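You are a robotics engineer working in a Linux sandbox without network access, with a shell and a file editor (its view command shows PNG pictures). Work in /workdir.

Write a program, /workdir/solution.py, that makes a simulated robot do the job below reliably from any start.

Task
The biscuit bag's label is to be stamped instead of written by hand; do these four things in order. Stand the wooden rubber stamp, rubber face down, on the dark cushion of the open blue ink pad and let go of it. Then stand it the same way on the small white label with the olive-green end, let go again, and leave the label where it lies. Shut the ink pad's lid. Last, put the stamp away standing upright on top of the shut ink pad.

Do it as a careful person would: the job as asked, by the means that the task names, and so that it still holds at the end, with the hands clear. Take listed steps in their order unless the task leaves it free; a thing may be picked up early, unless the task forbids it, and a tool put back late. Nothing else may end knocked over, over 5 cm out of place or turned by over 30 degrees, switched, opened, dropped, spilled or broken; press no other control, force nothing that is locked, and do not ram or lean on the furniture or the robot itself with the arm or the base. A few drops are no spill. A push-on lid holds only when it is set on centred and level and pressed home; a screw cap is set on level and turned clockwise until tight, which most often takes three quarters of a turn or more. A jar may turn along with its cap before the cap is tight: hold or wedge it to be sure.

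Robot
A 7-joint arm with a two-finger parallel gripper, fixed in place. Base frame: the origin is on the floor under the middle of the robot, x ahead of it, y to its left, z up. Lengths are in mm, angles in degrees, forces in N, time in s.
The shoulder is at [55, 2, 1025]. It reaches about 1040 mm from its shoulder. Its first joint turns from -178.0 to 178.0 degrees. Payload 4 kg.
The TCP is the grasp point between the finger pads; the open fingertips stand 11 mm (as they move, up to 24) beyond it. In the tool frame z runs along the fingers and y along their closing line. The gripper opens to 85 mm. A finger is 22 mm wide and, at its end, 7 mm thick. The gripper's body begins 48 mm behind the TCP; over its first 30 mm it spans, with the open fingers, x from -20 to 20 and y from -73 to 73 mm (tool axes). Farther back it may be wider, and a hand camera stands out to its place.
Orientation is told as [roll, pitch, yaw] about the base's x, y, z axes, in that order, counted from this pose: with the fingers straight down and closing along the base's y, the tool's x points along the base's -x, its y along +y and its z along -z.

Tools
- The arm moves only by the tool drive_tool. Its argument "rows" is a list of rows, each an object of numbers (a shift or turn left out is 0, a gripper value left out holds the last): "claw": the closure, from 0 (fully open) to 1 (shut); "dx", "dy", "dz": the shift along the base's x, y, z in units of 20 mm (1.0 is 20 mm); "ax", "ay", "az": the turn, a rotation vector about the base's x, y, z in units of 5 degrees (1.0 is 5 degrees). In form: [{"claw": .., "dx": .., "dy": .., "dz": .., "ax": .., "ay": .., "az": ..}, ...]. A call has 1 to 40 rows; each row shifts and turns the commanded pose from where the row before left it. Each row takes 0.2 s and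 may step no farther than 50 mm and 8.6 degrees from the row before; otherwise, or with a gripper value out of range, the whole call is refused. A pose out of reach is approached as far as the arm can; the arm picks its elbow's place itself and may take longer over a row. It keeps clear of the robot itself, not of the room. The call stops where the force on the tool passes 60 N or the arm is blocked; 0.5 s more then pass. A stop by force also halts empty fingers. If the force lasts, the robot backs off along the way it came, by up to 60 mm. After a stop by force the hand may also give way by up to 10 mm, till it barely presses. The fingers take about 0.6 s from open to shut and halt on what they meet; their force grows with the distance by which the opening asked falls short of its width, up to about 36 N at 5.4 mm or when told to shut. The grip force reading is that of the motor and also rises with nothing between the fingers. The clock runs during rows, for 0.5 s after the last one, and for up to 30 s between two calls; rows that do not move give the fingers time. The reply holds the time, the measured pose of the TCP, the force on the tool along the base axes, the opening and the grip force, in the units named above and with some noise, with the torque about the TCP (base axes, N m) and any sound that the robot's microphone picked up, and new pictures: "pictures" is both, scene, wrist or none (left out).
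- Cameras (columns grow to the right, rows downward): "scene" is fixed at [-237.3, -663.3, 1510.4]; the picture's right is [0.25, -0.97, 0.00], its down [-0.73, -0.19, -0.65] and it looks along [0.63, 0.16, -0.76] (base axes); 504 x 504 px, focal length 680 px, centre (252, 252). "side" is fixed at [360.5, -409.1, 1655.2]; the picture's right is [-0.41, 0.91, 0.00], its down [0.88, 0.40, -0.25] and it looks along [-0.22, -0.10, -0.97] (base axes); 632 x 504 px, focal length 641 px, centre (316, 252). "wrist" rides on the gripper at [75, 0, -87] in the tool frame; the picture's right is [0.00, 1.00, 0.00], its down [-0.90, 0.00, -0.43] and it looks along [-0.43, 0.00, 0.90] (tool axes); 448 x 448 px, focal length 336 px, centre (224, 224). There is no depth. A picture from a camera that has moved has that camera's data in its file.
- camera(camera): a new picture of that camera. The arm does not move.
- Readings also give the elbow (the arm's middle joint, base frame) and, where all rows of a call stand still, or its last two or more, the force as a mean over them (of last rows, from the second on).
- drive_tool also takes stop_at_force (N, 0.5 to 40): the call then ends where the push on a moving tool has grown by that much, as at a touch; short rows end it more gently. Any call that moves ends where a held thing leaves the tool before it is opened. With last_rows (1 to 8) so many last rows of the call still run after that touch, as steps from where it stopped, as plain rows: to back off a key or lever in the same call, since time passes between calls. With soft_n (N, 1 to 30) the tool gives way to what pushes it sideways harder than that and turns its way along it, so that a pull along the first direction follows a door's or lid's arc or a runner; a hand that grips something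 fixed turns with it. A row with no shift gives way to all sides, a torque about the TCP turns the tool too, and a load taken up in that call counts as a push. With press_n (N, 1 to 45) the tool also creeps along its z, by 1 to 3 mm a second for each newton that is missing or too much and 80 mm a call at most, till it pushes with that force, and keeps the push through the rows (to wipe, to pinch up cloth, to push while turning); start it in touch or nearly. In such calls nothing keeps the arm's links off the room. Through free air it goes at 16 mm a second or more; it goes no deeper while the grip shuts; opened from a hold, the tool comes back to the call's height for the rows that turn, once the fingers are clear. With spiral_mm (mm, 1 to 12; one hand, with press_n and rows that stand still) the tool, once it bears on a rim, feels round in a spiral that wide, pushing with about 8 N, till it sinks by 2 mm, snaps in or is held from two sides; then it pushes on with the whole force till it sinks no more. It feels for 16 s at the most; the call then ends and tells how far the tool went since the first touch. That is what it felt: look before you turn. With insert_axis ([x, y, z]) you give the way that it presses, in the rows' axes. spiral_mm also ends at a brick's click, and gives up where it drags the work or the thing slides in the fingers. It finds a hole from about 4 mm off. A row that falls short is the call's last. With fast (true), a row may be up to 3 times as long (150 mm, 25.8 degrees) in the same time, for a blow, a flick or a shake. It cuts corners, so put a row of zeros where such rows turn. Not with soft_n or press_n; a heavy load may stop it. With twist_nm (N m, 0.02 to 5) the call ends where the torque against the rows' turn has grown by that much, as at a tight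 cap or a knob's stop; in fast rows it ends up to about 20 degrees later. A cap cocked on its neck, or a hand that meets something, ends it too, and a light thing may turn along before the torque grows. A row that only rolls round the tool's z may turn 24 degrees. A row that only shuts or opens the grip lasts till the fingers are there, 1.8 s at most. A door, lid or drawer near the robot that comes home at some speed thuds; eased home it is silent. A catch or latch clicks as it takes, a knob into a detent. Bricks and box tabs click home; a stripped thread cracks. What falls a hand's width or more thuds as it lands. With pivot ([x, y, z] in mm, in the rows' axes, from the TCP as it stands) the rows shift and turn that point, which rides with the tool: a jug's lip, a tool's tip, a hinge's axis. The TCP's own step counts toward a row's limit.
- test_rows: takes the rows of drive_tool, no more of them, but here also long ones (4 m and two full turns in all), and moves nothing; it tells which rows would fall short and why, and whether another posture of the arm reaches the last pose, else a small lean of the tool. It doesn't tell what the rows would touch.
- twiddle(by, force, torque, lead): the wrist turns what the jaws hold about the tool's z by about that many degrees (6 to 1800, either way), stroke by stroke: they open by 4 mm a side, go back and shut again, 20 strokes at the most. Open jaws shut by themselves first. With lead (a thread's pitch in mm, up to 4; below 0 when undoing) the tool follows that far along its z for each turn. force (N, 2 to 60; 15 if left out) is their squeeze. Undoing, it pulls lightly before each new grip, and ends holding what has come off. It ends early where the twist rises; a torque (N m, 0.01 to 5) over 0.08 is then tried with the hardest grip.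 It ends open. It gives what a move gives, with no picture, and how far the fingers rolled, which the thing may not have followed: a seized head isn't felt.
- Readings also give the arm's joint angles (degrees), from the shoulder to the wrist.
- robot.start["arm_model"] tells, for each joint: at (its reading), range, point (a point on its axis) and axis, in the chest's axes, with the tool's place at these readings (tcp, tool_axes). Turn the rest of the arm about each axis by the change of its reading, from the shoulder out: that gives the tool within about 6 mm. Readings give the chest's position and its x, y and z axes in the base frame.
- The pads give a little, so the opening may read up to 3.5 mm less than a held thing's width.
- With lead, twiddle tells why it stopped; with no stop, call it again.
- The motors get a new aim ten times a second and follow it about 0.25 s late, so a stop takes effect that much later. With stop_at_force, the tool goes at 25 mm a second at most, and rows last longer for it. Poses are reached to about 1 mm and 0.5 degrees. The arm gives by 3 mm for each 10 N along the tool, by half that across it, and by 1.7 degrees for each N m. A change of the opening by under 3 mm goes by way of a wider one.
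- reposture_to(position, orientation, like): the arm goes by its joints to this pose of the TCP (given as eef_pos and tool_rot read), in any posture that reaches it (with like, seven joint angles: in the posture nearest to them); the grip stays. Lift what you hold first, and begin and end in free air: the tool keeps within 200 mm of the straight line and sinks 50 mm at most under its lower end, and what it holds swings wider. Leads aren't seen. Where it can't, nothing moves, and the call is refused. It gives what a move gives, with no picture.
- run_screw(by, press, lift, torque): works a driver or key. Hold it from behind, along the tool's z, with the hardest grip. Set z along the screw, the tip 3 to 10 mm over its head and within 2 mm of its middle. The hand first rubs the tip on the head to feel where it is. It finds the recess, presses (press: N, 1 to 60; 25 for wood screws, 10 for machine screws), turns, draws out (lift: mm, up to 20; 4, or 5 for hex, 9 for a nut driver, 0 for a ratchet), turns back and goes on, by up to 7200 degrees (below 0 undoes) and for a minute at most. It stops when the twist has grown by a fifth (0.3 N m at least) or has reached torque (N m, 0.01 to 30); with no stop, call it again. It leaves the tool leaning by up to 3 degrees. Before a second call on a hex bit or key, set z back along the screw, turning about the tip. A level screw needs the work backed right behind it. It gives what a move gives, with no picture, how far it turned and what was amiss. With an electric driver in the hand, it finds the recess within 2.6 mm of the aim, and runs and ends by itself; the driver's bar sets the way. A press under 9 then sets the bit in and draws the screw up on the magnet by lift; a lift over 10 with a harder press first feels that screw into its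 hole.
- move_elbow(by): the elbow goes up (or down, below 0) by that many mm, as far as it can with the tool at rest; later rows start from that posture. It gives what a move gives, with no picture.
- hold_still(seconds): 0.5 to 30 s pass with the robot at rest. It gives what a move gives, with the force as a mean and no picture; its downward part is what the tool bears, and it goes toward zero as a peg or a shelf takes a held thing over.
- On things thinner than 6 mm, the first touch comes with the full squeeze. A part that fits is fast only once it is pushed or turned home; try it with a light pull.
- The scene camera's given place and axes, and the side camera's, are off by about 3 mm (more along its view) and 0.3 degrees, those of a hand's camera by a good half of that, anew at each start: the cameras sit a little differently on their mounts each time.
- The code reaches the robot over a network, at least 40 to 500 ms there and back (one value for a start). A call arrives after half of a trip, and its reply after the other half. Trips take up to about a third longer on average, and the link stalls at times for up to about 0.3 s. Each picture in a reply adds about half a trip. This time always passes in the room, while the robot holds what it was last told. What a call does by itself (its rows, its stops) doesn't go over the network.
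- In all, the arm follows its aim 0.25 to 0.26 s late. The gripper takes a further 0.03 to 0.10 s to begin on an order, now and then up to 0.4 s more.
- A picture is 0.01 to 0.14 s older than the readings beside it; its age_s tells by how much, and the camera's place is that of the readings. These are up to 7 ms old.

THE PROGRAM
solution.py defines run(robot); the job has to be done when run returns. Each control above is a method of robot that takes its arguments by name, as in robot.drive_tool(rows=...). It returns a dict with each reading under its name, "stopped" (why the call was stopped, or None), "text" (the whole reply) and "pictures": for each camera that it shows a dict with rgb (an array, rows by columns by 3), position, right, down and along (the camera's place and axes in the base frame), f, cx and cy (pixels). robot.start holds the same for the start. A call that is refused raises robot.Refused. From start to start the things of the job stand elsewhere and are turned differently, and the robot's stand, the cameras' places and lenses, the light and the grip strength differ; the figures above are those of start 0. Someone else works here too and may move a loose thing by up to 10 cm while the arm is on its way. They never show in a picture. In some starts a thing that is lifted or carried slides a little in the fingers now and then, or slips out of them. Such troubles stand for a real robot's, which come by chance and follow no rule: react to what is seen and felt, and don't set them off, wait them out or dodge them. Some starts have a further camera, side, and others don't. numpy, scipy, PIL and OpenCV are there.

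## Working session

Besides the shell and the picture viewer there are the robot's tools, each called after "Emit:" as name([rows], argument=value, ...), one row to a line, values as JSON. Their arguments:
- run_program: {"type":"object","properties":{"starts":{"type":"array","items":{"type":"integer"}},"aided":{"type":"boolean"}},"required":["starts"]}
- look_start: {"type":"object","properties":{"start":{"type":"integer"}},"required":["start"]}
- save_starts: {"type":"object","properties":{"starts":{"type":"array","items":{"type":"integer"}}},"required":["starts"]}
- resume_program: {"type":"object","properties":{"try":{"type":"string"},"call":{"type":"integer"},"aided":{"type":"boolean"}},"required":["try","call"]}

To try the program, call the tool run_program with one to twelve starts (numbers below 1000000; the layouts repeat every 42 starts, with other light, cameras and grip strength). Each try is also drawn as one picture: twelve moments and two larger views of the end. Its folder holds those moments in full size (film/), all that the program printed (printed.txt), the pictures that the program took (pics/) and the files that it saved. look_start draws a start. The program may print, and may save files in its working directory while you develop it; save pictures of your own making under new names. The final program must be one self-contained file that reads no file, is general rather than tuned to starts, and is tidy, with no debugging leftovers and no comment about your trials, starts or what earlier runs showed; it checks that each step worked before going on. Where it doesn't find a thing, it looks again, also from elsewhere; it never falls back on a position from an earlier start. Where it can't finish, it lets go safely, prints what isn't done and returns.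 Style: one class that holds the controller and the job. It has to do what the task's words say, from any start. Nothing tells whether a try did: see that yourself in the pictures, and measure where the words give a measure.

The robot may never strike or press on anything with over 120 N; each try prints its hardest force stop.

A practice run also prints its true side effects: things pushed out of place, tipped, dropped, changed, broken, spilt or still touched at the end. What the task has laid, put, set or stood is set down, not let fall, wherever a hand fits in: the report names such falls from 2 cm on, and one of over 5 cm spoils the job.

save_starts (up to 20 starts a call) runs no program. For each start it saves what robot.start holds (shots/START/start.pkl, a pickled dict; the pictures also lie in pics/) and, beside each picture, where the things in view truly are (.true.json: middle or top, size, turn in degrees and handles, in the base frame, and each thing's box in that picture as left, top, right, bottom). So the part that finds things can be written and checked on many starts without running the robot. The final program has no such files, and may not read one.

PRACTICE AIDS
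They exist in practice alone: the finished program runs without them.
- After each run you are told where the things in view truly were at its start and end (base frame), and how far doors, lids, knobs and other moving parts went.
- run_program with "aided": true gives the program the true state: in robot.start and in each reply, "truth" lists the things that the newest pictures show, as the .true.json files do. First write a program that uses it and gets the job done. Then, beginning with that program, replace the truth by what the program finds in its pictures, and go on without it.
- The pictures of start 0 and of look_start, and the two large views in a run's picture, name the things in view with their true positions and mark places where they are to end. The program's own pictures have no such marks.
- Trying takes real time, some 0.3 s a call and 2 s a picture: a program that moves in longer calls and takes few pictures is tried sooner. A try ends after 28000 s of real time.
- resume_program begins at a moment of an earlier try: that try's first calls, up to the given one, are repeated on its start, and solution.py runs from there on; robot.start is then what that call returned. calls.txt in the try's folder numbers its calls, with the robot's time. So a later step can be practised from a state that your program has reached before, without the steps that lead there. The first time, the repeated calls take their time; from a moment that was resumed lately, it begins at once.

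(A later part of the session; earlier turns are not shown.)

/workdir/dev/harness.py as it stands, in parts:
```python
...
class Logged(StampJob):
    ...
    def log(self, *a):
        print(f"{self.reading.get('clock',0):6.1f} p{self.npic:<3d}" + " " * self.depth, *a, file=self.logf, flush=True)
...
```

```bash
cd /workdir; cat > dev/lg.sh <<'EOF'
#!/bin/bash
# condensed log
grep -v -e "  loose" -e "  spot" -e ">set_down" -e ">plan" $1/log.txt | sed -e 's/ \+/ /g' -e 's/op=None //' -e "s/{'stop_at_force': \([0-9]*\)}/f\1/" -e 's/np.int64//' -e 's/truetilt/tt/' | cut -c1-${2:-190}
EOF
chmod +x dev/lg.sh; dev/lg.sh runs/008_start1 | head -130
```

```text
 0.0 p1 >find pad
 6.1 p2 drive n=20 op=85.0 -> [ 413.9 -702.9 964.6] z[-0.09 -0.54 -0.84] roll -46 off 0.6/0.2 w=85.4 g=0.1 F=[0.3, 0.5, 0.2] j=[-48, 56, 21, 42, 6, 59, -46] 
 6.1 p2 see pad True [ 385. -804.3 747.6] yaw -42.0 tilt 0.0 ERR [ 1. 0.7 -2.4] -0.0 tt 0 lid 116
 6.1 p2 >find label
 11.4 p3 drive n=15 op=85.0 -> [ 91.2 -657.2 964.6] z[-0.2 -0.35 -0.91] roll -40 off 1.7/0.1 w=85.4 g=0.1 F=[0.3, -0.1, 0.0] j=[-69, 39, 21, 73, 1, 51, -37] 
 11.4 p3 see label True [ 65.2 -705. 747.6] yaw 75.5 tilt 0.0 ERR [ 2.2 1. -2.4] -0.5 tt 0 
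 11.4 p3 >find stamp
 16.6 p4 drive n=12 op=85.0 -> [ 90.7 -424.4 964.7] z[-0.2 -0.36 -0.91] roll -47 off 1.4/0.3 w=85.4 g=0.1 F=[-0.6, 0.5, 0.1] j=[-49, 11, 29, 118, 19, 36, -57] 
 16.6 p4 see stamp True [ 62.4 -479.9 747.6] yaw 153.8 tilt 0.0 ERR [ 2.4 2.1 -2.4] -0.2 tt 0 
 16.6 p4 >look_round
 20.6 p5 drive n=9 op=85.0 -> [ 106.5 -591.1 948.3] z[-0.23 -0.62 -0.75] roll -37 off 1.1/0.2 w=85.4 g=0.0 F=[0.8, -0.2, 0.9] j=[-49, 30, 35, 108, 25, 13, -58] 
 23.9 p6 drive n=11 op=85.0 -> [ 178.6 -662.6 948. ] z[-0.62 -0.22 -0.75] roll -98 off 1.6/0.2 w=85.4 g=0.0 F=[0.7, 0.1, 0.8] j=[-50, 62, 41, 43, 6, 81, -89] 
 30.1 p7 drive n=24 op=85.0 -> [ -49.6 -662.4 948.3] z[ 0.62 -0.22 -0.75] roll 97 off 2.2/0.4 w=85.4 g=0.1 F=[0.3, 1.0, 0.1] j=[-133, 68, -61, 43, 14, 80, 81] 
 30.1 p7 >transfer cushion
 30.1 p7 <plan_transfer {'attitude': array([ 0.44, -0.37, -0.82]), 'depth': 1, 'skew': (170)} 1.8s
 30.1 p7 >pick
 35.7 p8 drive n=12 op=58.0 -> [ 34.4 -455.7 857.9] z[ 0.44 -0.38 -0.82] roll 55 off 2.0/0.4 w=58.0 g=0.1 F=[-0.4, 0.2, 0.1] j=[-152, 45, -54, 117, 6, 19, 46] 
 35.7 p8 see stamp True [ 60.8 -480.3 747.6] yaw 152.8 tilt 0.0 ERR [ 0.8 1.7 -2.4] -1.2 tt 0 
 39.6 p9 drive n=10 f6 -> [ 59.4 -479.5 808.7] z[ 0.44 -0.38 -0.82] roll 50 off 1.2/0.4 w=58.0 g=0.0 F=[0.0, -0.4, 0.7] j=[-142, 51, -47, 117, 7, 11, 45] 
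 39.6 p9 see stamp True [ 61. -479. 747.6] yaw 153.0 tilt 0.0 ERR [ 1. 3. -2.4] -1.0 tt 0 
 41.6 p9 drive n=2 op=38.0 -> [ 59.4 -479.6 807.9] z[ 0.44 -0.38 -0.82] roll 50 off 1.8/0.4 w=37.7 g=0.0 F=[0.2, -0.1, 0.0] j=[-142, 51, -47, 117, 7, 11, 45] 
 43.0 p9 drive n=2 op=0 -> [ 59.4 -479.6 808. ] z[ 0.44 -0.38 -0.82] roll 50 off 1.7/0.4 w=30.5 g=44.3 F=[-0.4, 0.0, 0.5] j=[-142, 51, -47, 117, 7, 11, 45] 
 44.5 p10 drive n=4 -> [ 58.9 -479.5 827. ] z[ 0.44 -0.38 -0.82] roll 51 off 1.5/0.4 w=30.5 g=45.1 F=[-0.5, 0.1, 0.6] j=[-143, 48, -49, 116, 6, 13, 44] 
 44.5 p10 held True [ 59.7 -480.6 769.7] yaw 152.9 tilt 1.7 ERR [0.6 2.2 0.6] -1.1 tt 0 knob [ 2.6 -2.6 -2.1]
 44.5 p10 <pick True 2.0s
 44.5 p10 >place cushion 170
 53.3 p11 drive n=31 -> [ 322.2 -743.2 848.3] z[ 0.26 -0.52 -0.81] roll -13 off 1.1/0.2 w=30.5 g=44.6 F=[-0.3, 0.1, -1.3] j=[-74, 55, -2, 67, -10, 23, -4] 
 53.3 p11 held True [ 324.5 -743.7 792. ] yaw 128.1 tilt 1.5 ERR [0.5 1.1 1.9] -0.9 tt 2 knob [ 3.2 -1.6 -3.2]
 53.3 p11 see pad True [ 387.3 -806.2 747.6] yaw -42.4 tilt 0.0 ERR [ 3.3 -1.2 -2.4] -0.4 tt 0 lid 121
 56.8 p12 drive n=10 -> [ 386.4 -804.7 834.7] z[ 0.24 -0.52 -0.82] roll -17 off 1.4/0.3 w=30.5 g=44.9 F=[0.3, 0.2, -0.9] j=[-67, 68, 5, 39, -9, 38, -12] 
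 56.8 p12 held True [ 386.2 -805.5 779.5] yaw 127.4 tilt 0.6 ERR [0.7 1.5 2.5] -1.6 tt 0 knob [ 3.8 -1.5 -4.3]
 56.8 p12 see pad False 
 56.8 p14 <place False 2.6s
 56.8 p14 >put_down
 67.0 p15 drive n=37 -> [ 60.2 -478.9 821.5] z[ 0.51 -0.28 -0.82] roll 63 off 1.7/0.2 w=30.5 g=45.0 F=[0.2, -0.1, 1.1] j=[-143, 52, -50, 110, 5, 24, 56] 
 67.0 p15 held True [ 61.4 -479.3 763.9] yaw 164.1 tilt 0.8 ERR [-0.2 1.1 0.9] -1.9 tt 0 knob [ 2.7 -2.1 -1.9]
 69.5 p15 drive n=12 f4 -> [ 59.4 -479.3 808. ] z[ 0.51 -0.28 -0.82] roll 63 off 14.9/0.7 w=30.5 g=44.5 F=[-0.4, 0.5, 0.2] j=[-143, 54, -49, 110, 6, 23, 56] STOP in row 7: the force on the t
 70.9 p15 drive n=2 op=58.0 -> [ 59.4 -479.2 807.9] z[ 0.51 -0.27 -0.82] roll 63 off 0.1/0.5 w=58.4 g=0.1 F=[0.5, 0.6, -0.3] j=[-143, 54, -49, 109, 6, 24, 56] 
 72.8 p16 drive n=6 -> [ 28.5 -462.4 857.8] z[ 0.51 -0.27 -0.82] roll 67 off 1.0/0.4 w=58.4 g=0.0 F=[-0.3, 0.0, 0.3] j=[-150, 49, -53, 108, 4, 32, 58] 
 72.8 p16 <set_down True 0.0s
 72.8 p16 >find stamp
 78.3 p19 drive n=7 op=85.0 -> [ 22.7 -445.4 916.3] z[ 0.32 -0.26 -0.91] roll 70 off 1.1/0.5 w=85.3 g=0.1 F=[0.2, 0.7, 0.3] j=[-147, 33, -53, 109, 8, 38, 56] 
 78.3 p19 see stamp True [ 61. -480. 747.6] yaw 165.6 tilt 0.0 ERR [ 0. 1. -2.4] 0.6 tt 0 
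 78.3 p19 >find pad
 84.1 p22 drive n=19 op=85.0 -> [ 326.9 -753.5 906.3] z[ 0.41 -0.35 -0.84] roll 37 off 1.5/0.5 w=85.3 g=0.1 F=[-0.1, -0.7, 0.5] j=[-89, 62, -34, 46, 13, 50, 32] 
 84.1 p22 see pad True [ 383.9 -805.1 747.6] yaw -42.1 tilt 0.0 ERR [-0.1 -0.1 -2.4] -0.1 tt 0 lid 117
 84.1 p22 <transfer False 12.5s
 84.1 p22 >transfer cushion
 84.1 p22 <plan_transfer {'attitude': array([ 0.44, -0.37, -0.82]), 'depth': 1, 'skew': (180)} 1.3s
 84.1 p22 >pick
 90.8 p23 drive n=19 op=58.0 -> [ 34.9 -455.8 858.7] z[ 0.44 -0.37 -0.82] roll 55 off 1.8/0.5 w=58.5 g=0.0 F=[-0.3, 0.4, 0.2] j=[-152, 45, -54, 117, 5, 20, 46] 
 90.8 p23 see stamp True [ 61.5 -479.5 747.6] yaw 164.2 tilt 0.0 ERR [ 0.5 1.5 -2.4] -0.8 tt 0 
 94.5 p24 drive n=11 f6 -> [ 60.8 -477.7 809.1] z[ 0.44 -0.37 -0.82] roll 50 off 1.5/0.4 w=58.5 g=0.0 F=[0.0, 0.0, -0.6] j=[-142, 51, -47, 117, 6, 11, 45] 
 94.5 p24 see stamp True [ 61.5 -478.3 747.6] yaw 164.0 tilt 0.0 ERR [ 0.5 2.7 -2.4] -1.0 tt 0 
 96.5 p24 drive n=2 op=38.0 -> [ 60.7 -477.7 809.3] z[ 0.44 -0.37 -0.82] roll 50 off 1.5/0.4 w=38.4 g=0.0 F=[-0.2, -0.2, 0.6] j=[-142, 51, -47, 117, 6, 11, 45] 
 98.0 p24 drive n=2 op=0 -> [ 60.7 -477.7 809.4] z[ 0.44 -0.37 -0.82] roll 50 off 1.5/0.4 w=30.1 g=45.1 F=[-0.1, 0.3, 0.8] j=[-142, 51, -47, 117, 6, 11, 45] 
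 99.6 p25 drive n=4 -> [ 60.5 -478.3 827.7] z[ 0.44 -0.37 -0.82] roll 50 off 1.1/0.4 w=30.1 g=45.1 F=[-0.8, -0.6, 0.7] j=[-143, 48, -49, 116, 6, 14, 45] 
 99.6 p25 held True [ 59.4 -480.9 762.9] yaw 167.9 tilt 4.5 ERR [0. 0.7 3.8] -0.1 tt 4 knob [-1. -1.6 4.7]
 99.6 p25 <pick True 1.9s
 99.6 p25 >place cushion 180
 107.5 p26 drive n=31 -> [ 321.1 -742.2 855.7] z[ 0.26 -0.54 -0.8 ] roll -19 off 1.5/0.1 w=30.1 g=44.8 F=[0.4, -0.3, 0.5] j=[-73, 54, -1, 70, -13, 20, -8] 
 107.5 p26 held True [ 325.5 -744.3 787.9] yaw 136.6 tilt 1.8 ERR [1.3 1.9 0.9] -1.4 tt 2 knob [-3.9 -2. 6.6]
 107.5 p26 see pad True [ 387.2 -805.9 747.6] yaw -42.3 tilt 0.0 ERR [ 3.2 -0.9 -2.4] -0.3 tt 0 lid 120
 111.4 p27 drive n=11 -> [ 383.7 -805.1 846.3] z[ 0.27 -0.51 -0.81] roll -22 off 1.5/0.4 w=30.1 g=44.9 F=[0.1, 0.4, -0.5] j=[-69, 67, 4, 40, -13, 38, -14] 
 111.4 p27 held True [ 388.7 -805.5 777.8] yaw 136.4 tilt 1.1 ERR [ 1.3 2.1 -0.3] -2.6 tt 1 knob [-4.8 -2. 7. ]
 111.4 p27 see pad False 
 111.4 p29 <place False 2.1s
 111.4 p29 >put_down
 121.6 p30 drive n=38 -> [ 58.5 -480.1 833.1] z[ 0.34 -0.45 -0.82] roll 25 off 2.2/0.6 w=30.1 g=44.6 F=[1.0, 0.4, -0.4] j=[-138, 42, -43, 122, -7, 3, 33] 
 121.6 p30 held True [ 62.3 -477.9 764.6] yaw 146.9 tilt 1.3 ERR [1.8 2.3 0.6] -1.1 tt 2 knob [-4.3 -2.4 7.3]
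 123.8 p31 drive n=5 -> [ 57.7 -480.2 833. ] z[ 0.42 -0.4 -0.81] roll 37 off 2.0/0.3 w=30.1 g=44.4 F=[0.1, -0.2, -0.5] j=[-142, 46, -47, 118, -2, 11, 39] 
 123.8 p31 held True [ 62.2 -478.4 765. ] yaw 155.8 tilt 0.8 ERR [1. 2.1 1. ] -0.2 tt 2 knob [-3.7 -2.1 7.1]
 126.6 p31 drive n=13 f4 -> [ 57.5 -480.4 819.4] z[ 0.42 -0.4 -0.81] roll 37 off 15.8/0.8 w=30.1 g=44.7 F=[0.3, 0.3, 0.4] j=[-142, 48, -46, 118, -1, 9, 39] STOP in row 8: the force on the to
 128.0 p31 drive n=2 op=58.0 -> [ 57.5 -480.4 819.3] z[ 0.42 -0.4 -0.81] roll 37 off 0.1/0.0 w=58.2 g=0.0 F=[-0.2, -0.4, 0.5] j=[-142, 48, -46, 118, -1, 9, 39] 
 129.9 p32 drive n=6 -> [ 33. -455.9 867.1] z[ 0.42 -0.4 -0.81] roll 42 off 1.3/0.1 w=58.2 g=0.0 F=[0.1, -0.6, 0.2] j=[-151, 42, -52, 119, -2, 17, 40] 
 129.9 p32 <set_down True 0.0s
 129.9 p32 >find stamp
 134.9 p35 drive n=8 op=85.0 -> [ 36.7 -434.4 915.9] z[ 0.21 -0.35 -0.91] roll 45 off 0.4/0.4 w=85.0 g=0.0 F=[0.2, 1.2, 0.0] j=[-141, 24, -47, 119, 4, 25, 37] 
 134.9 p35 see stamp True [ 61.3 -479.8 747.6] yaw 156.9 tilt 0.0 ERR [ 0.3 1.2 -2.4] -0.1 tt 0 
 134.9 p35 >find pad
 140.8 p38 drive n=19 op=85.0 -> [ 327.2 -757.3 905.5] z[ 0.42 -0.36 -0.83] roll 38 off 0.7/0.4 w=85.0 g=0.1 F=[-0.1, 0.1, 1.5] j=[-89, 62, -35, 46, 14, 49, 32] 
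 140.8 p38 see pad True [ 383.9 -805.3 747.6] yaw -42.1 tilt 0.0 ERR [-0.1 -0.3 -2.4] -0.1 tt 0 lid 118
 140.8 p38 <transfer False 11.3s
 140.8 p38 >transfer cushion
 140.8 p38 <plan_transfer {'attitude': array([ 0.44, -0.37, -0.82]), 'depth': 1, 'skew': (170)} 2.3s
 140.8 p38 >pick
 149.2 p39 drive n=20 op=58.0 -> [ 34.4 -457.3 858. ] z[ 0.44 -0.37 -0.82] roll 56 off 0.5/0.2 w=58.1 g=0.1 F=[0.0, 0.3, 0.5] j=[-151, 45, -54, 117, 6, 20, 47] 
 149.2 p39 see stamp True [ 61.7 -479.6 747.6] yaw 155.5 tilt 0.0 ERR [ 0.7 1.4 -2.4] -1.5 tt 0 
 153.1 p40 drive n=11 f6 -> [ 60.8 -479.1 808.9] z[ 0.44 -0.37 -0.82] roll 51 off 0.7/0.2 w=58.1 g=0.1 F=[-0.3, -0.5, 0.8] j=[-142, 51, -47, 117, 7, 11, 45] 
 153.1 p40 see stamp True [ 61.5 -478.5 747.6] yaw 155.5 tilt 0.0 ERR [ 0.5 2.5 -2.4] -1.5 tt 0 
 155.1 p40 drive n=2 op=38.0 -> [ 60.7 -479.1 809.1] z[ 0.44 -0.37 -0.82] roll 51 off 0.6/0.2 w=38.3 g=0.0 F=[0.6, 0.7, -0.6] j=[-142, 51, -47, 117, 7, 11, 45] 
 156.4 p40 drive n=2 op=0 -> [ 60.7 -479. 809.2] z[ 0.44 -0.37 -0.82] roll 51 off 0.6/0.2 w=30.6 g=44.8 F=[0.5, 0.8, 0.8] j=[-142, 51, -47, 117, 7, 11, 45] 
 158.1 p41 drive n=4 -> [ 60.7 -478.7 827. ] z[ 0.44 -0.37 -0.82] roll 51 off 0.9/0.2 w=30.6 g=44.4 F=[0.3, 0.0, -0.9] j=[-143, 49, -49, 116, 6, 14, 45] 
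 158.1 p41 held True [ 61.1 -479.3 768.2] yaw 155.7 tilt 1.4 ERR [0.7 1.5 0.2] -1.3 tt 0 knob [ 1.2 -1.8 -1.4]
 158.1 p41 <pick True 2.6s
 158.1 p41 >place cushion 170
 166.9 p42 drive n=31 -> [ 322. -745.1 849.9] z[ 0.24 -0.54 -0.81] roll -16 off 0.7/0.7 w=30.6 g=44.6 F=[-0.5, -0.1, -0.6] j=[-72, 55, 1, 68, -12, 22, -7] 
 166.9 p42 held True [ 323.3 -746.1 792.6] yaw 127.9 tilt 0.8 ERR [0.9 1.3 1.6] -1.1 tt 1 knob [ 2.3 -1.5 -2.6]
 166.9 p42 see pad True [ 386.8 -806.1 747.6] yaw -42.2 tilt 0.0 ERR [ 2.8 -1.1 -2.4] -0.2 tt 0 lid 121
 170.7 p43 drive n=10 -> [ 384.9 -805.3 836.4] z[ 0.23 -0.53 -0.81] roll -20 off 1.3/0.3 w=30.6 g=44.9 F=[-0.2, 0.0, -0.1] j=[-67, 68, 7, 40, -11, 37, -14] 
 170.7 p43 held True [ 385.9 -806.1 780.4] yaw 127.5 tilt 0.3 ERR [0.7 1. 2.4] -1.5 tt 1 knob [ 3.2 -1.8 -3.6]
 170.7 p43 see pad False 
 170.7 p45 <place False 3.1s
 170.7 p45 >put_down
 178.7 p47 drive n=38 -> [ 160.1 -610.6 839.9] z[ 0.38 -0.44 -0.81] roll 23 off 165.7/11.1 w=0.2 g=33.0 F=[-1.4, -0.2, -0.6] j=[-113, 47, -33, 99, -6, 12, 31] STOP in row 26: the held thing 
 180.9 p48 drive n=6 -> [ 139.4 -583.3 888.9] z[ 0.39 -0.44 -0.81] roll 25 off 2.6/0.1 w=0.2 g=32.3 F=[0.3, 0.1, 0.9] j=[-119, 40, -37, 102, -7, 17, 32] 
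 180.9 p48 >find stamp
 186.1 p51 drive n=7 op=85.0 -> [ 136.9 -547.2 931.8] z[ 0.2 -0.35 -0.91] roll 28 off 3.2/0.3 w=84.8 g=0.1 F=[0.2, -0.1, 0.4] j=[-105, 29, -24, 100, 2, 32, 24] 
 186.1 p51 see stamp True [ 164. -583.1 747.6] yaw 153.8 tilt 0.0 ERR [ 0. 1.9 -2.4] -0.2 tt 0 
 186.1 p51 >find pad
 191.6 p54 drive n=14 op=85.0 -> [ 338.1 -744. 906.5] z[ 0.35 -0.41 -0.84] roll 24 off 2.6/0.4 w=84.8 g=0.1 F=[-0.1, 0.5, 0.3] j=[-83, 56, -20, 54, 5, 42, 22] 
 191.6 p54 see pad True [ 384. -805.2 747.6] yaw -42.1 tilt 0.0 ERR [-0. -0.2 -2.4] -0.1 tt 0 lid 117
 191.6 p54 <transfer False 14.6s
 191.6 p54 >transfer cushion
 191.6 p54 <plan_transfer {'attitude': array([ 0.44, -0.37, -0.82]), 'depth': 1, 'skew': (170)} 2.3s
 191.6 p54 >pick
 198.4 p55 drive n=14 op=58.0 -> [ 139.4 -559.5 859.9] z[ 0.44 -0.37 -0.82] roll 37 off 2.8/0.3 w=58.2 g=0.1 F=[1.0, -0.7, 0.3] j=[-124, 45, -41, 103, -4, 19, 41] 
 198.4 p55 see stamp True [ 164.1 -583.1 747.6] yaw 152.7 tilt 0.0 ERR [ 0.1 1.9 -2.4] -1.3 tt 0 
 202.3 p56 drive n=11 f6 -> [ 165.6 -582.2 809.3] z[ 0.44 -0.37 -0.82] roll 34 off 2.0/0.3 w=58.2 g=0.2 F=[0.4, -0.7, 0.1] j=[-117, 52, -37, 101, -3, 14, 40] 
 202.3 p56 see stamp True [ 164.4 -582.4 747.6] yaw 152.1 tilt 0.0 ERR [ 0.4 2.6 -2.4] -1.9 tt 0 
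 204.3 p56 drive n=2 op=38.0 -> [ 165.5 -582.2 809.6] z[ 0.44 -0.37 -0.82] roll 34 off 1.9/0.3 w=37.9 g=0.1 F=[0.7, -0.1, 0.1] j=[-117, 52, -37, 101, -3, 14, 40] 
 205.7 p56 drive n=2 op=0 -> [ 165.5 -582.2 809.7] z[ 0.44 -0.37 -0.82] roll 34 off 1.9/0.3 w=30.4 g=44.6 F=[0.0, -0.3, 1.2] j=[-117, 52, -37, 101, -3, 14, 40] 
 207.2 p57 drive n=4 -> [ 165.2 -581.9 827.8] z[ 0.44 -0.37 -0.82] roll 34 off 1.8/0.2 w=30.4 g=45.0 F=[-0.7, -0.4, -0.7] j=[-117, 50, -38, 100, -3, 16, 39] 
 207.2 p57 held True [ 165.7 -582.5 767.6] yaw 153.2 tilt 1.8 ERR [-0. 1.6 -0.4] -0.8 tt 1 knob [-0.1 -1.6 -0.7]
 207.2 p57 <pick True 2.2s
 207.2 p57 >place cushion 170
 213.4 p58 drive n=20 -> [ 324.8 -744.9 852.4] z[ 0.26 -0.5 -0.83] roll -13 off 2.4/0.3 w=30.4 g=44.4 F=[-0.6, 1.4, -0.4] j=[-73, 55, -1, 65, -12, 27, -3] 
 213.4 p58 held True [ 326.3 -743.6 794.1] yaw 128.1 tilt 1.0 ERR [0.9 1.9 1.1] -0.9 tt 1 knob [ 1. -1.5 -2.2]
 213.4 p58 see pad True [ 386.6 -805.9 747.6] yaw -42.3 tilt 0.0 ERR [ 2.6 -0.9 -2.4] -0.3 tt 0 lid 121
 217.3 p59 drive n=10 -> [ 387.9 -805.2 838.3] z[ 0.25 -0.51 -0.82] roll -17 off 2.6/0.2 w=30.4 g=45.0 F=[0.6, 0.0, -0.9] j=[-68, 68, 5, 38, -11, 40, -11] 
```

```bash
cd /workdir; dev/lg.sh runs/008_start6 175 | grep -v -e "op=38" -e "op=58.0 .*off 0\.[01]" ; for s in 4 9; do echo; dev/lg.sh runs/008_start$s 130 | grep -e see -e held -e MOVED -e cpu; done
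```

```text
 0.0 p1 >find pad
 5.4 p2 drive n=13 op=85.0 -> [ 128.5 -525. 969.4] z[-0.31 -0.26 -0.92] roll -71 off 0.9/0.4 w=85.2 g=0.1 F=[-0.6, -0.3, -0.3] j=[-72, 28, -3, 90, 28, 57, -85] 
 5.4 p2 see pad True [ 90.9 -552.5 744.8] yaw 135.6 tilt 0.0 ERR [ 1.9 1.5 -5.2] -0.4 tt 0 lid 115
 5.4 p2 >find label
 10.1 p3 drive n=10 op=85.0 -> [ 96.9 -690.5 961.6] z[-0.35 -0.21 -0.91] roll -73 off 1.2/0.3 w=85.2 g=0.1 F=[-0.1, -0.4, 0.8] j=[-77, 52, 0, 45, 24, 76, -77] 
 10.1 p3 see label True [ 53.3 -717.3 744.8] yaw 21.5 tilt 0.0 ERR [ 2.3 0.7 -5.2] -0.5 tt 0 
 10.1 p3 >find stamp
 15.1 p4 drive n=12 op=85.0 -> [ 60.3 -454.8 962.5] z[-0.35 -0.2 -0.91] roll -76 off 0.5/0.2 w=85.2 g=0.1 F=[0.5, -0.5, -0.6] j=[-74, 20, 0, 103, 29, 54, -92] 
 15.1 p4 see stamp True [ 22.9 -471.7 744.8] yaw 11.8 tilt 0.0 ERR [ 1.9 1.3 -5.2] -0.2 tt 0 
 15.1 p4 >look_round
 19.9 p5 drive n=12 op=85.0 -> [ 95.9 -603.4 944.9] z[-0.23 -0.61 -0.76] roll -35 off 1.3/0.2 w=85.2 g=0.0 F=[-0.4, 0.5, 0.0] j=[-71, 28, 6, 106, 60, 22, -86] 
 23.4 p6 drive n=9 op=85.0 -> [ 158.5 -657.4 944.9] z[-0.57 -0.33 -0.76] roll -87 off 1.2/0.1 w=85.2 g=0.1 F=[-0.1, -0.3, 0.5] j=[-61, 51, 7, 60, 38, 70, -99] 
 29.6 p7 drive n=21 op=85.0 -> [ -51. -655.2 945.4] z[ 0.57 -0.33 -0.75] roll 87 off 1.0/0.4 w=85.2 g=0.1 F=[-0.2, -0.3, 0.8] j=[-141, 72, -80, 57, 34, 70, 62] 
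 29.6 p7 >transfer cushion
 29.6 p7 <plan_transfer {'attitude': array([ 0., 0., -1.]), 'depth': 1, 'skew': (170)} 1.6s
 29.6 p7 >pick
 35.2 p8 drive n=11 op=58.0 -> [ 22.5 -471.1 865.1] z[ 0. 0. -1.] roll 54 off 1.8/0.2 w=58.0 g=0.0 F=[-0.8, 0.2, 0.5] j=[-128, 48, -59, 95, 45, 64, 16] 
 35.2 p8 see stamp True [ 18.7 -469.5 744.8] yaw 12.6 tilt 0.0 ERR [-2.3 3.5 -5.2] 0.6 tt 0 
 39.7 p9 drive n=11 f6 -> [ 18.6 -469.9 806. ] z[ 0. 0. -1.] roll 55 off 0.9/0.2 w=58.0 g=0.0 F=[-0.3, -0.7, 0.1] j=[-127, 53, -55, 98, 51, 57, 13] 
 39.7 p9 see stamp True [ 19.1 -469.4 744.8] yaw 13.3 tilt 0.0 ERR [-1.9 3.6 -5.2] 1.3 tt 0 
 44.1 p9 drive n=2 op=0 -> [ 18.6 -470. 806.5] z[ 0. 0. -1.] roll 55 off 0.6/0.2 w=30.6 g=40.7 F=[0.6, -0.2, 0.3] j=[-127, 53, -55, 98, 51, 57, 13] 
 46.1 p10 drive n=4 -> [ 18.1 -470.1 824.5] z[ 0. 0. -1.] roll 55 off 0.9/0.2 w=30.6 g=41.1 F=[0.2, 0.2, -0.5] j=[-128, 51, -56, 98, 49, 59, 14] 
 46.1 p10 held True [ 19.7 -470.6 766. ] yaw 13.0 tilt 2.0 ERR [ 0. 1.6 -2.1] 1.0 tt 0 knob [ 3. -2.2 -2.4]
 46.1 p10 <pick True 1.6s
 46.1 p10 >place cushion 170
 52.2 p11 drive n=18 -> [ 89.1 -504.6 845.8] z[ 0.02 -0.03 -1. ] roll -20 off 1.7/0.1 w=30.6 g=40.9 F=[-0.6, 0.3, -0.2] j=[-112, 45, -41, 92, 34, 54, -47] 
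 52.2 p11 held True [ 91.1 -506.8 787.2] yaw -55.3 tilt 0.8 ERR [ 1.6 2.5 -1.9] -0.3 tt 2 knob [ 1.4 -1.8 -2.3]
 52.2 p11 see pad True [ 91.5 -550.9 744.8] yaw 135.9 tilt 0.0 ERR [ 2.5 3.1 -5.2] -0.1 tt 0 lid 115
 55.9 p12 drive n=8 -> [ 90. -549.8 835.6] z[ 0.01 -0.03 -1. ] roll -20 off 0.7/0.4 w=30.6 g=40.8 F=[-0.8, -0.3, -0.2] j=[-108, 50, -40, 82, 35, 59, -45] 
 55.9 p12 held True [ 93.3 -550.4 774.5] yaw -55.0 tilt 1.7 ERR [ 3.3 4.1 -4.5] -1.0 tt 1 knob [-0.7 -1.6 0.1]
 55.9 p12 see pad True [ 90.9 -550.6 744.8] yaw 135.8 tilt 0.0 ERR [ 1.9 3.4 -5.2] -0.2 tt 0 lid 116
 59.3 p12 drive n=12 f4 -> [ 88.8 -550.4 820.6] z[-0.01 -0.02 -1. ] roll -19 off 12.7/0.8 w=30.6 g=40.6 F=[0.4, 0.0, -1.0] j=[-107, 52, -38, 82, 36, 58, -45] STOP in row 9: th
 63.3 p13 drive n=5 -> [ 89.7 -549.7 881.5] z[-0.01 -0.02 -1. ] roll -19 off 1.1/0.0 w=58.8 g=0.0 F=[-0.5, 0.1, 0.9] j=[-108, 47, -40, 78, 32, 65, -42] 
 63.3 p13 <set_down True 0.0s
 63.3 p13 <place True 1.9s
 63.3 p13 see stamp True [ 90.6 -549.5 758.8] yaw 126.5 tilt 0.0 ERR [ 2.6 4.5 -5.2] 0.5 tt 0 
 63.3 p13 see pad True [ 91.8 -549.5 744.8] yaw 135.8 tilt 0.0 ERR [ 2.8 4.5 -5.2] -0.2 tt 0 lid 116
 63.3 p13 <transfer True 5.6s
 63.3 p13 >transfer label
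 63.3 p13 <plan_transfer {'attitude': array([-0.14, -0.38, -0.91]), 'depth': 1, 'skew': (180)} 1.0s
 63.3 p13 >pick
 67.9 p14 drive n=8 op=58.0 -> [ 99.5 -526.1 876.1] z[-0.14 -0.38 -0.91] roll -32 off 0.7/0.4 w=58.3 g=0.0 F=[0.3, 0.5, 0.0] j=[-96, 32, -25, 108, 53, 33, -76] 
 67.9 p14 see stamp True [ 89.8 -552.7 758.8] yaw 126.3 tilt 0.0 ERR [ 1.8 1.3 -5.2] 0.3 tt 0 
 72.2 p15 drive n=11 f6 -> [ 90.3 -553.3 820.5] z[-0.14 -0.38 -0.91] roll -30 off 1.1/0.4 w=58.3 g=0.1 F=[-0.3, 0.0, -1.0] j=[-94, 40, -20, 106, 60, 28, -82] 
 72.2 p15 see stamp True [ 89.5 -552.9 758.8] yaw 127.0 tilt 0.0 ERR [ 1.5 1.1 -5.2] 1.0 tt 0 
 76.5 p15 drive n=2 op=0 -> [ 90.7 -553.3 820.7] z[-0.14 -0.38 -0.91] roll -30 off 1.2/0.4 w=30.7 g=41.0 F=[0.4, -0.6, 0.8] j=[-94, 40, -20, 106, 61, 28, -82] 
 78.5 p16 drive n=4 -> [ 90.8 -552.7 838.5] z[-0.14 -0.38 -0.91] roll -30 off 1.0/0.4 w=30.7 g=40.3 F=[0.1, -0.2, -0.2] j=[-96, 38, -23, 105, 59, 31, -80] 
 78.5 p16 held True [ 94.4 -553.7 775.4] yaw 119.4 tilt 2.5 ERR [ 2.8 2. -6.6] -6.6 tt 0 knob [-1.3 -1.1 1.8]
 78.5 p16 <pick True 1.2s
 78.5 p16 >place label 180
 86.1 p17 drive n=24 -> [ 23.3 -687.5 837.8] z[ 0.33 -0.23 -0.92] roll 74 off 0.8/0.5 w=30.7 g=41.2 F=[0.2, 0.4, -0.8] j=[-125, 71, -67, 59, 46, 63, 50] 
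 86.1 p17 held True [ 24. -689.9 771.6] yaw -151.0 tilt 3.9 ERR [-1.1 1.8 -9.5] 1.0 tt 3 knob [-2.4 -2.1 4.7]
 86.1 p17 see label True [ 51.4 -717.1 744.8] yaw 21.4 tilt 0.0 ERR [ 0.4 0.9 -5.2] -0.6 tt 0 
 89.5 p18 drive n=7 -> [ 52. -718.7 828.9] z[ 0.29 -0.21 -0.93] roll 62 off 1.5/0.5 w=30.7 g=40.7 F=[0.1, -0.8, -0.1] j=[-117, 73, -64, 49, 47, 66, 41] 
 89.5 p18 held True [ 52.3 -716.7 763.6] yaw -159.0 tilt 0.9 ERR [-0.1 2. -8.4] -0.0 tt 3 knob [-1.5 -2. 4. ]
 89.5 p18 see label False 
 93.5 p18 drive n=13 f4 -> [ 50.8 -719.3 810.5] z[ 0.3 -0.22 -0.93] roll 63 off 12.4/0.5 w=30.7 g=40.8 F=[0.5, 0.0, 1.5] j=[-118, 75, -64, 50, 46, 64, 42] STOP in row 11: the 
 97.9 p19 drive n=6 -> [ 33. -705.4 866.7] z[ 0.3 -0.22 -0.93] roll 64 off 1.1/0.0 w=58.5 g=0.2 F=[-0.2, -0.4, -0.6] j=[-120, 70, -65, 51, 44, 68, 43] 
 97.9 p19 <set_down True 0.0s
 97.9 p19 <place True 2.2s
 97.9 p19 see stamp True [ 52.7 -717.8 744.8] yaw 24.1 tilt 0.0 ERR [ 1.7 3.2 -7.2] 0.1 tt 4 
 97.9 p19 see label False 
 97.9 p19 <transfer True 4.9s
 97.9 p19 >find pad
 104.2 p22 drive n=10 op=85.0 -> [ 41. -530.6 911.6] z[ 0.31 -0.26 -0.91] roll 64 off 2.1/0.3 w=85.1 g=0.1 F=[0.1, 0.0, 0.4] j=[-143, 52, -72, 95, 42, 50, 25] 
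 104.2 p22 see pad True [ 89.9 -552. 744.8] yaw 135.5 tilt 0.0 ERR [ 0.9 2. -5.2] -0.5 tt 0 lid 115
 104.2 p22 >push_lid
 110.4 p23 drive n=11 op=0 -> [ 0. -634.9 832.1] z[ 0.4 0.07 -0.91] roll 115 off 1.2/0.4 w=0.0 g=32.7 F=[-0.1, 1.1, -0.5] j=[-122, 78, -75, 41, 47, 90, 93] 
 110.4 p23 see pad True [ 89.4 -552.5 744.8] yaw 135.5 tilt 0.0 ERR [ 0.4 1.5 -5.2] -0.5 tt 0 lid 115
 110.4 p23 !!! MOVED ink pad [89.0, -554.0, 757.0] -> [92.0, -550.0, 757.0] 
 110.4 p23 !!! MOVED ink pad lid [49.0, -595.0, 788.0] -> [92.0, -550.0, 765.0] -0.0
 119.3 p23 drive n=38 f8 -> [ 93. -541.4 792.4] z[ 0.4 0.07 -0.91] roll 109 off 13.2/0.4 w=0.0 g=30.7 F=[-0.8, 1.0, 1.2] j=[-129, 76, -74, 77, 49, 69, 73] STOP in row 34: the 
 121.0 p23 drive n=2 -> [ 92.9 -541.6 807.4] z[ 0.4 0.07 -0.91] roll 109 off 0.2/0.0 w=0.0 g=33.5 F=[-0.5, -0.6, 0.2] j=[-129, 74, -75, 77, 48, 70, 73] 
 123.4 p23 drive n=6 -> [ 69.4 -544.9 862. ] z[ 0.4 0.07 -0.91] roll 111 off 0.7/0.1 w=0.0 g=33.3 F=[-0.2, 0.8, -0.7] j=[-131, 71, -78, 73, 45, 77, 75] 
 123.4 p23 >find pad
 128.6 p26 drive n=6 op=85.0 -> [ 32.9 -558.2 913.6] z[ 0.41 0. -0.91] roll 105 off 0.8/0.2 w=85.1 g=0.1 F=[-0.3, -0.3, -0.4] j=[-134, 66, -78, 69, 41, 80, 71] 
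 128.6 p26 see pad True [ 92.6 -549.2 744.8] yaw 135.3 tilt 0.0 ERR [-0.4 0.8 -5.2] 0.3 tt 0 lid 1
 128.6 p26 >transfer lid
 128.6 p26 <plan_transfer {'attitude': array([ 0.31, -0.26, -0.91]), 'depth': 1, 'skew': (170)} 1.1s
 128.6 p26 >pick
 133.5 p27 drive n=10 op=58.0 -> [ 33.2 -702.3 860.8] z[ 0.31 -0.26 -0.91] roll 61 off 1.0/0.1 w=58.3 g=0.1 F=[-0.2, 0.3, 0.6] j=[-122, 69, -64, 56, 44, 63, 38] 
 133.5 p27 see stamp True [ 53. -718.1 744.8] yaw 24.2 tilt 0.0 ERR [ 2. 2.9 -7.2] 0.2 tt 4 
 137.8 p28 drive n=11 f6 -> [ 52.8 -718.4 805.5] z[ 0.31 -0.26 -0.91] roll 59 off 1.3/0.1 w=58.3 g=0.0 F=[-0.6, -0.6, -0.8] j=[-119, 74, -63, 55, 47, 58, 37] 
 137.8 p28 see stamp True [ 49.5 -718.8 744.8] yaw 25.7 tilt 0.0 ERR [-1.5 2.2 -7.2] 1.7 tt 4 
 140.0 p28 drive n=1 f6 -> [ 49.8 -718.8 805.8] z[ 0.31 -0.26 -0.91] roll 59 off 1.1/0.1 w=58.3 g=0.0 F=[0.7, -0.3, -0.4] j=[-120, 74, -63, 55, 46, 59, 37] 
 143.6 p28 drive n=2 op=0 -> [ 49.9 -718.8 806. ] z[ 0.31 -0.26 -0.91] roll 59 off 1.0/0.1 w=30.5 g=40.9 F=[0.1, 0.3, 0.3] j=[-120, 74, -63, 55, 46, 59, 37] 
 145.6 p29 drive n=4 -> [ 48.8 -719.1 824.3] z[ 0.31 -0.26 -0.91] roll 59 off 0.8/0.1 w=30.5 g=40.9 F=[0.3, 0.2, -0.3] j=[-120, 73, -63, 54, 46, 60, 37] 
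 145.6 p29 held True [ 54.1 -717.3 764.2] yaw 24.3 tilt 3.6 ERR [ 0.7 1.4 -5.9] 0.3 tt 3 knob [ 0.6 -2. -0.6]
 145.6 p29 <pick True 1.4s
 145.6 p29 >place lid 170
 152.0 p30 drive n=21 -> [ 120.4 -519. 850.2] z[-0.22 -0.3 -0.93] roll -46 off 1.3/0.2 w=30.5 g=40.8 F=[-0.4, -0.5, -1.0] j=[-88, 36, -22, 104, 51, 40, -86] 
 152.0 p30 held True [ 121.2 -519.3 791.4] yaw -55.3 tilt 0.7 ERR [ 1.7 0.8 -4.6] -0.3 tt 1 knob [ 0.3 -1.3 -2.4]
 152.0 p30 see pad True [ 94. -549.3 744.8] yaw 135.5 tilt 0.0 ERR [ 1. 0.7 -5.2] 0.5 tt 0 lid 1
 155.2 p31 drive n=7 -> [ 93.2 -550.5 836.8] z[-0.2 -0.3 -0.93] roll -40 off 1.6/0.3 w=30.5 g=40.4 F=[0.2, 0.0, -0.2] j=[-92, 40, -21, 100, 50, 38, -80] 
 155.2 p31 held True [ 94.7 -550.7 778.5] yaw -54.6 tilt 0.5 ERR [ 1.3 1.1 -4.5] 0.4 tt 1 knob [ 0.9 -1. -2.5]
 155.2 p31 see pad True [ 94. -549.2 744.8] yaw 135.3 tilt 0.0 ERR [ 1. 0.8 -5.2] 0.3 tt 0 lid 1
 158.6 p31 drive n=13 f4 -> [ 92.3 -550.2 820.7] z[-0.2 -0.3 -0.93] roll -40 off 14.1/0.5 w=30.5 g=40.8 F=[0.3, -1.1, 0.3] j=[-92, 41, -20, 101, 53, 36, -83] STOP in row 9: th
 163.1 p32 drive n=5 -> [ 105.1 -531.2 877.2] z[-0.2 -0.3 -0.93] roll -42 off 1.3/0.0 w=57.8 g=0.0 F=[0.5, 0.1, 0.2] j=[-92, 34, -24, 101, 47, 42, -78] 
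 163.1 p32 <set_down True 0.1s
 163.1 p32 <place True 1.4s
 163.1 p32 see stamp True [ 94.1 -549.5 760.3] yaw 126.1 tilt 0.0 ERR [ 2.1 1.5 -5.7] 0.1 tt 0 
 163.1 p32 see pad True [ 94.5 -548.7 744.8] yaw 135.2 tilt 0.0 ERR [ 1.5 1.3 -5.2] 0.2 tt 0 lid 1
 163.1 p32 <transfer True 4.5s
 163.1 p32 >withdraw
 165.9 p32 drive n=4 -> [ 117.2 -514. 932.4] z[-0.2 -0.3 -0.93] roll -44 off 0.8/0.0 w=57.8 g=0.0 F=[-0.3, -1.4, -0.4] j=[-94, 29, -28, 99, 42, 49, -74] 
 165.9 p32 cpu 26

 5.4 p2 see pad True [ 237.3 -433.3 747.4] yaw -52.0 tilt 0.0 ERR [-0.7 -1.3 -2.6] -0.0 tt 0 lid 115
 10.7 p3 see label True [ 13.8 -646. 747.4] yaw 20.9 tilt 0.0 ERR [-1.2 -2. -2.6] -0.1 tt 0 
 15.8 p4 see stamp True [ 60.8 -467.4 747.4] yaw 115.1 tilt 0.0 ERR [-1.2 -1.4 -2.6] 0.1 tt 0 
 34.7 p8 see stamp True [ 62.5 -467. 747.4] yaw 115.4 tilt 0.0 ERR [ 0.5 -1. -2.6] 0.4 tt 0 
 39.0 p9 see stamp True [ 61.8 -467.2 747.4] yaw 115.1 tilt 0.0 ERR [-0.2 -1.2 -2.6] 0.1 tt 0 
 45.0 p10 held True [ 64.9 -468.8 766.2] yaw 114.7 tilt 3.4 ERR [ 0.7 -0.6 -1.9] -0.3 tt 0 knob [ 1.9 -1.1 0.3]
 50.7 p11 held True [ 193.1 -359.2 790.6] yaw 117.7 tilt 0.6 ERR [ 0.3 -0.9 -1.4] -0.3 tt 3 knob [ 1.9 -0.9 0.4]
 50.7 p11 see pad True [ 239. -433.5 747.4] yaw -52.0 tilt 0.0 ERR [ 1. -1.5 -2.6] -0.0 tt 0 lid 117
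 54.9 p12 held True [ 239.1 -435.5 779.8] yaw 118.2 tilt 0.1 ERR [ 0.1 -0.4 -1.2] 0.2 tt 3 knob [ 2.5 -0.9 0. ]
 54.9 p12 see pad True [ 238.6 -432.5 747.4] yaw -52.1 tilt 0.0 ERR [ 0.6 -0.5 -2.6] -0.1 tt 0 lid 116
 62.1 p13 see stamp True [ 238.8 -434.9 761.4] yaw 119.9 tilt 0.0 ERR [ 0.8 -0.9 -2.6] -0.1 tt 0 
 62.1 p13 see pad True [ 238.2 -432.8 747.4] yaw -52.0 tilt 0.0 ERR [ 0.2 -0.8 -2.6] 0.0 tt 0 lid 116
 67.6 p14 see stamp True [ 239.8 -432.4 761.4] yaw 118.1 tilt 0.0 ERR [ 1.8 1.6 -2.6] -1.9 tt 0 
 71.8 p15 see stamp True [ 239.6 -432.7 761.4] yaw 119.4 tilt 0.0 ERR [ 1.6 1.3 -2.6] -0.6 tt 0 
 77.7 p16 held True [ 239.2 -435.1 780.9] yaw 120.3 tilt 0.9 ERR [-0.3 -0.4 -1.1] 0.3 tt 0 knob [ 3.2 0. -0.3]
 85.1 p17 held True [ 57.4 -590.4 774.7] yaw 21.5 tilt 3.1 ERR [ 0.9 -2.9 -3.3] -0.5 tt 3 knob [ 2. -1.8 2. ]
 85.1 p17 see label True [ 14.4 -647.7 747.4] yaw 21.1 tilt 0.0 ERR [-0.6 -3.7 -2.6] 0.1 tt 0 
 88.9 p18 held True [ 16.1 -646.2 764. ] yaw 20.8 tilt 0.7 ERR [ 1.7 -2.9 -4. ] -0.2 tt 1 knob [ 1.6 -1.5 3.3]
 88.9 p18 see label False 
 96.2 p19 see stamp True [ 14.1 -649.1 747.4] yaw 16.9 tilt 0.0 ERR [ 1.1 -5.1 -4.6] -5.1 tt 4 
 96.2 p19 see label False 
 104.2 p22 see pad True [ 237.4 -433.2 747.4] yaw -52.1 tilt 0.0 ERR [-0.6 -1.2 -2.6] -0.1 tt 0 lid 115
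 109.3 p23 see pad True [ 237.7 -432.4 747.4] yaw -52.1 tilt 0.0 ERR [-0.3 -0.4 -2.6] -0.1 tt 0 lid 115
 109.3 p23 !!! MOVED ink pad lid [283.0, -396.0, 788.0] -> [237.0, -433.0, 765.0] -0.0
 126.9 p26 see pad True [ 236.3 -434.3 747.4] yaw -51.7 tilt 0.0 ERR [-0.7 -1.3 -2.6] 0.3 tt 0 lid 1
 133.8 p27 see stamp True [ 15. -648.6 747.4] yaw 17.2 tilt 0.0 ERR [ 2. -4.6 -4.6] -4.8 tt 4 
 137.9 p28 see stamp True [ 16.2 -648.5 747.4] yaw 15.8 tilt 0.0 ERR [ 3.2 -4.5 -4.6] -6.2 tt 4 
 143.9 p29 held True [ 15.5 -648.4 766.9] yaw 22.0 tilt 5.2 ERR [ 0.4 -3.1 -2.2] -0.0 tt 4 knob [ 2.2 -2.5 -1.5]
 151.7 p30 held True [ 250. -419.6 793.2] yaw 124.1 tilt 2.7 ERR [ 0.4 1.4 -1.8] -3.9 tt 1 knob [ 3.2 0.1 -2.7]
 151.7 p30 see pad True [ 238.3 -431.6 747.4] yaw -52.1 tilt 0.0 ERR [ 1.3 1.4 -2.6] -0.1 tt 0 lid 1
 154.4 p31 held True [ 236.7 -433.4 779.3] yaw 131.1 tilt 2.4 ERR [ 0.4 1.1 -2.7] -0.9 tt 2 knob [ 2.3 0.1 -2.1]
 154.4 p31 see pad True [ 238.2 -431.4 747.4] yaw -52.2 tilt 0.0 ERR [ 1.2 1.6 -2.6] -0.2 tt 0 lid 1
 161.5 p32 see stamp True [ 237.4 -431. 762.9] yaw 128.5 tilt 0.0 ERR [ 0.4 3. -3.1] -1.5 tt 0 
 161.5 p32 see pad True [ 238.1 -430.9 747.4] yaw -52.5 tilt 0.0 ERR [ 1.1 2.1 -2.6] -0.5 tt 0 lid 0
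 164.5 p32 cpu 28

 7.0 p2 see pad True [ 272.9 -701.8 747. ] yaw -47.8 tilt 0.0 ERR [-0.1 4.2 -3. ] -0.8 tt 0 lid 115
 11.5 p3 see label True [ 169.5 -842.6 747. ] yaw 77.6 tilt 0.0 ERR [-0.5 3.4 -3. ] -0.4 tt 0 
 16.8 p4 see stamp True [ 142.1 -582.3 747. ] yaw 33.0 tilt 0.0 ERR [ 0.1 3.7 -3. ] 0.0 tt 0 
 34.1 p8 see stamp True [ 137.8 -585.7 747. ] yaw 34.0 tilt 0.0 ERR [-4.2 0.3 -3. ] 1.0 tt 0 
 38.2 p9 see stamp True [ 137.5 -585. 747. ] yaw 34.0 tilt 0.0 ERR [-4.5 1. -3. ] 1.0 tt 0 
 44.1 p10 held True [ 137.6 -587.1 765.2] yaw 33.2 tilt 0.9 ERR [-4.9 1.6 -3.8] 0.2 tt 0 knob [0.2 0.6 1.5]
 50.2 p11 held True [ 211.3 -657.2 790.2] yaw -49.4 tilt 2.2 ERR [-0.6 6.3 -5.8] -1.4 tt 1 knob [-2.2 1.4 3.1]
 50.2 p11 see pad True [ 273.5 -702.2 747. ] yaw -47.6 tilt 0.0 ERR [ 0.5 3.8 -3. ] -0.6 tt 0 lid 114
 53.7 p12 held True [ 271.5 -704.1 783.6] yaw -47.6 tilt 2.5 ERR [-0.3 3.3 -0.5] -0.6 tt 3 knob [ 2.4 1.5 -1.4]
 53.7 p12 see pad True [ 272.6 -701.7 747. ] yaw -47.7 tilt 0.0 ERR [-0.4 4.3 -3. ] -0.7 tt 0 lid 116
 61.3 p13 see stamp True [ 272.4 -701.5 761. ] yaw 134.4 tilt 0.0 ERR [-0.6 4.5 -3. ] 1.4 tt 0 
 61.3 p13 see pad True [ 272.2 -701.8 747.1] yaw -47.7 tilt 0.0 ERR [-0.8 4.2 -2.9] -0.7 tt 0 lid 117
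 66.6 p14 see stamp True [ 270.7 -703.6 761.1] yaw 131.9 tilt 0.0 ERR [-2.3 2.4 -2.9] -1.1 tt 0 
 70.5 p15 see stamp True [ 271.2 -703.6 761.1] yaw 134.3 tilt 0.0 ERR [-1.8 2.4 -2.9] 1.3 tt 0 
 76.1 p16 held True [ 270.7 -704.6 778.5] yaw 132.7 tilt 0.0 ERR [-1.3 2.4 -3.5] -0.3 tt 0 knob [1.8 0.3 0.4]
 81.2 p17 held True [ 213.3 -797.5 775.4] yaw 77.2 tilt 0.2 ERR [ 0.2 2.5 -3.6] -0.8 tt 0 knob [1.6 1.2 0.9]
 81.2 p17 see label True [ 169.9 -842.2 747.1] yaw 77.6 tilt 0.0 ERR [-0.1 3.8 -2.9] -0.4 tt 0 
 84.5 p18 held True [ 167.9 -841.5 762.8] yaw 77.7 tilt 0.2 ERR [ 1. 2.5 -4.2] -1.3 tt 0 knob [1.1 1.1 1.2]
 84.5 p18 see label False 
 91.3 p19 see stamp True [ 168. -843.6 747.1] yaw 77.1 tilt 0.0 ERR [ 0. 4.4 -4.9] -0.9 tt 4 
 91.3 p19 see label False 
 96.8 p22 see pad True [ 272.1 -702.3 747.1] yaw -47.8 tilt 0.0 ERR [-0.9 3.7 -2.9] -0.8 tt 0 lid 115
 102.0 p23 see pad True [ 272.7 -703.5 747.1] yaw -47.7 tilt 0.0 ERR [-0.3 2.5 -2.9] -0.7 tt 0 lid 116
 102.0 p23 !!! MOVED ink pad lid [316.0, -667.0, 788.0] -> [271.0, -709.0, 765.0] -0.0
 118.4 p26 see pad True [ 271.1 -705.4 747.1] yaw -47.5 tilt 0.0 ERR [ 0.1 3.6 -2.9] -0.5 tt 0 lid 1
 122.7 p27 see stamp True [ 167.7 -848.2 747.1] yaw 79.5 tilt 0.0 ERR [-0.3 -0.2 -4.9] 1.5 tt 4 
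 126.9 p28 see stamp True [ 168.1 -844. 747.1] yaw 78.1 tilt 0.0 ERR [ 0.1 4. -4.9] 0.1 tt 4 
 133.9 p29 held True [ 168.4 -843. 766.7] yaw 76.1 tilt 6.1 ERR [ 0.9 1.7 -3.5] -1.9 tt 5 knob [4.6 1.2 2.6]
 140.1 p30 held True [ 210.6 -644.2 793.3] yaw 142.1 tilt 0.4 ERR [-1.7 1.9 -2.7] -1.9 tt 1 knob [5. 0.6 0.9]
 140.1 p30 see pad True [ 268.7 -706.9 747.1] yaw -47.4 tilt 0.0 ERR [-2.3 2.1 -2.9] -0.4 tt 0 lid 0
 143.6 p31 held True [ 268. -705.8 780.6] yaw 142.3 tilt 0.3 ERR [-1.9 1.4 -1.4] -2.7 tt 1 knob [5.6 0.7 0.3]
 143.6 p31 see pad True [ 269. -707.1 747.1] yaw -47.8 tilt 0.0 ERR [-2. 1.9 -2.9] -0.8 tt 0 lid 1
 150.5 p32 see stamp True [ 268.2 -706.2 762.6] yaw 144.0 tilt 0.0 ERR [-0.8 0.8 -3.4] -1.0 tt 0 
 150.5 p32 see pad True [ 269.8 -707.5 747.1] yaw -47.5 tilt 0.0 ERR [-1.2 1.5 -2.9] -0.5 tt 0 lid 0
 152.9 p32 cpu 26
```

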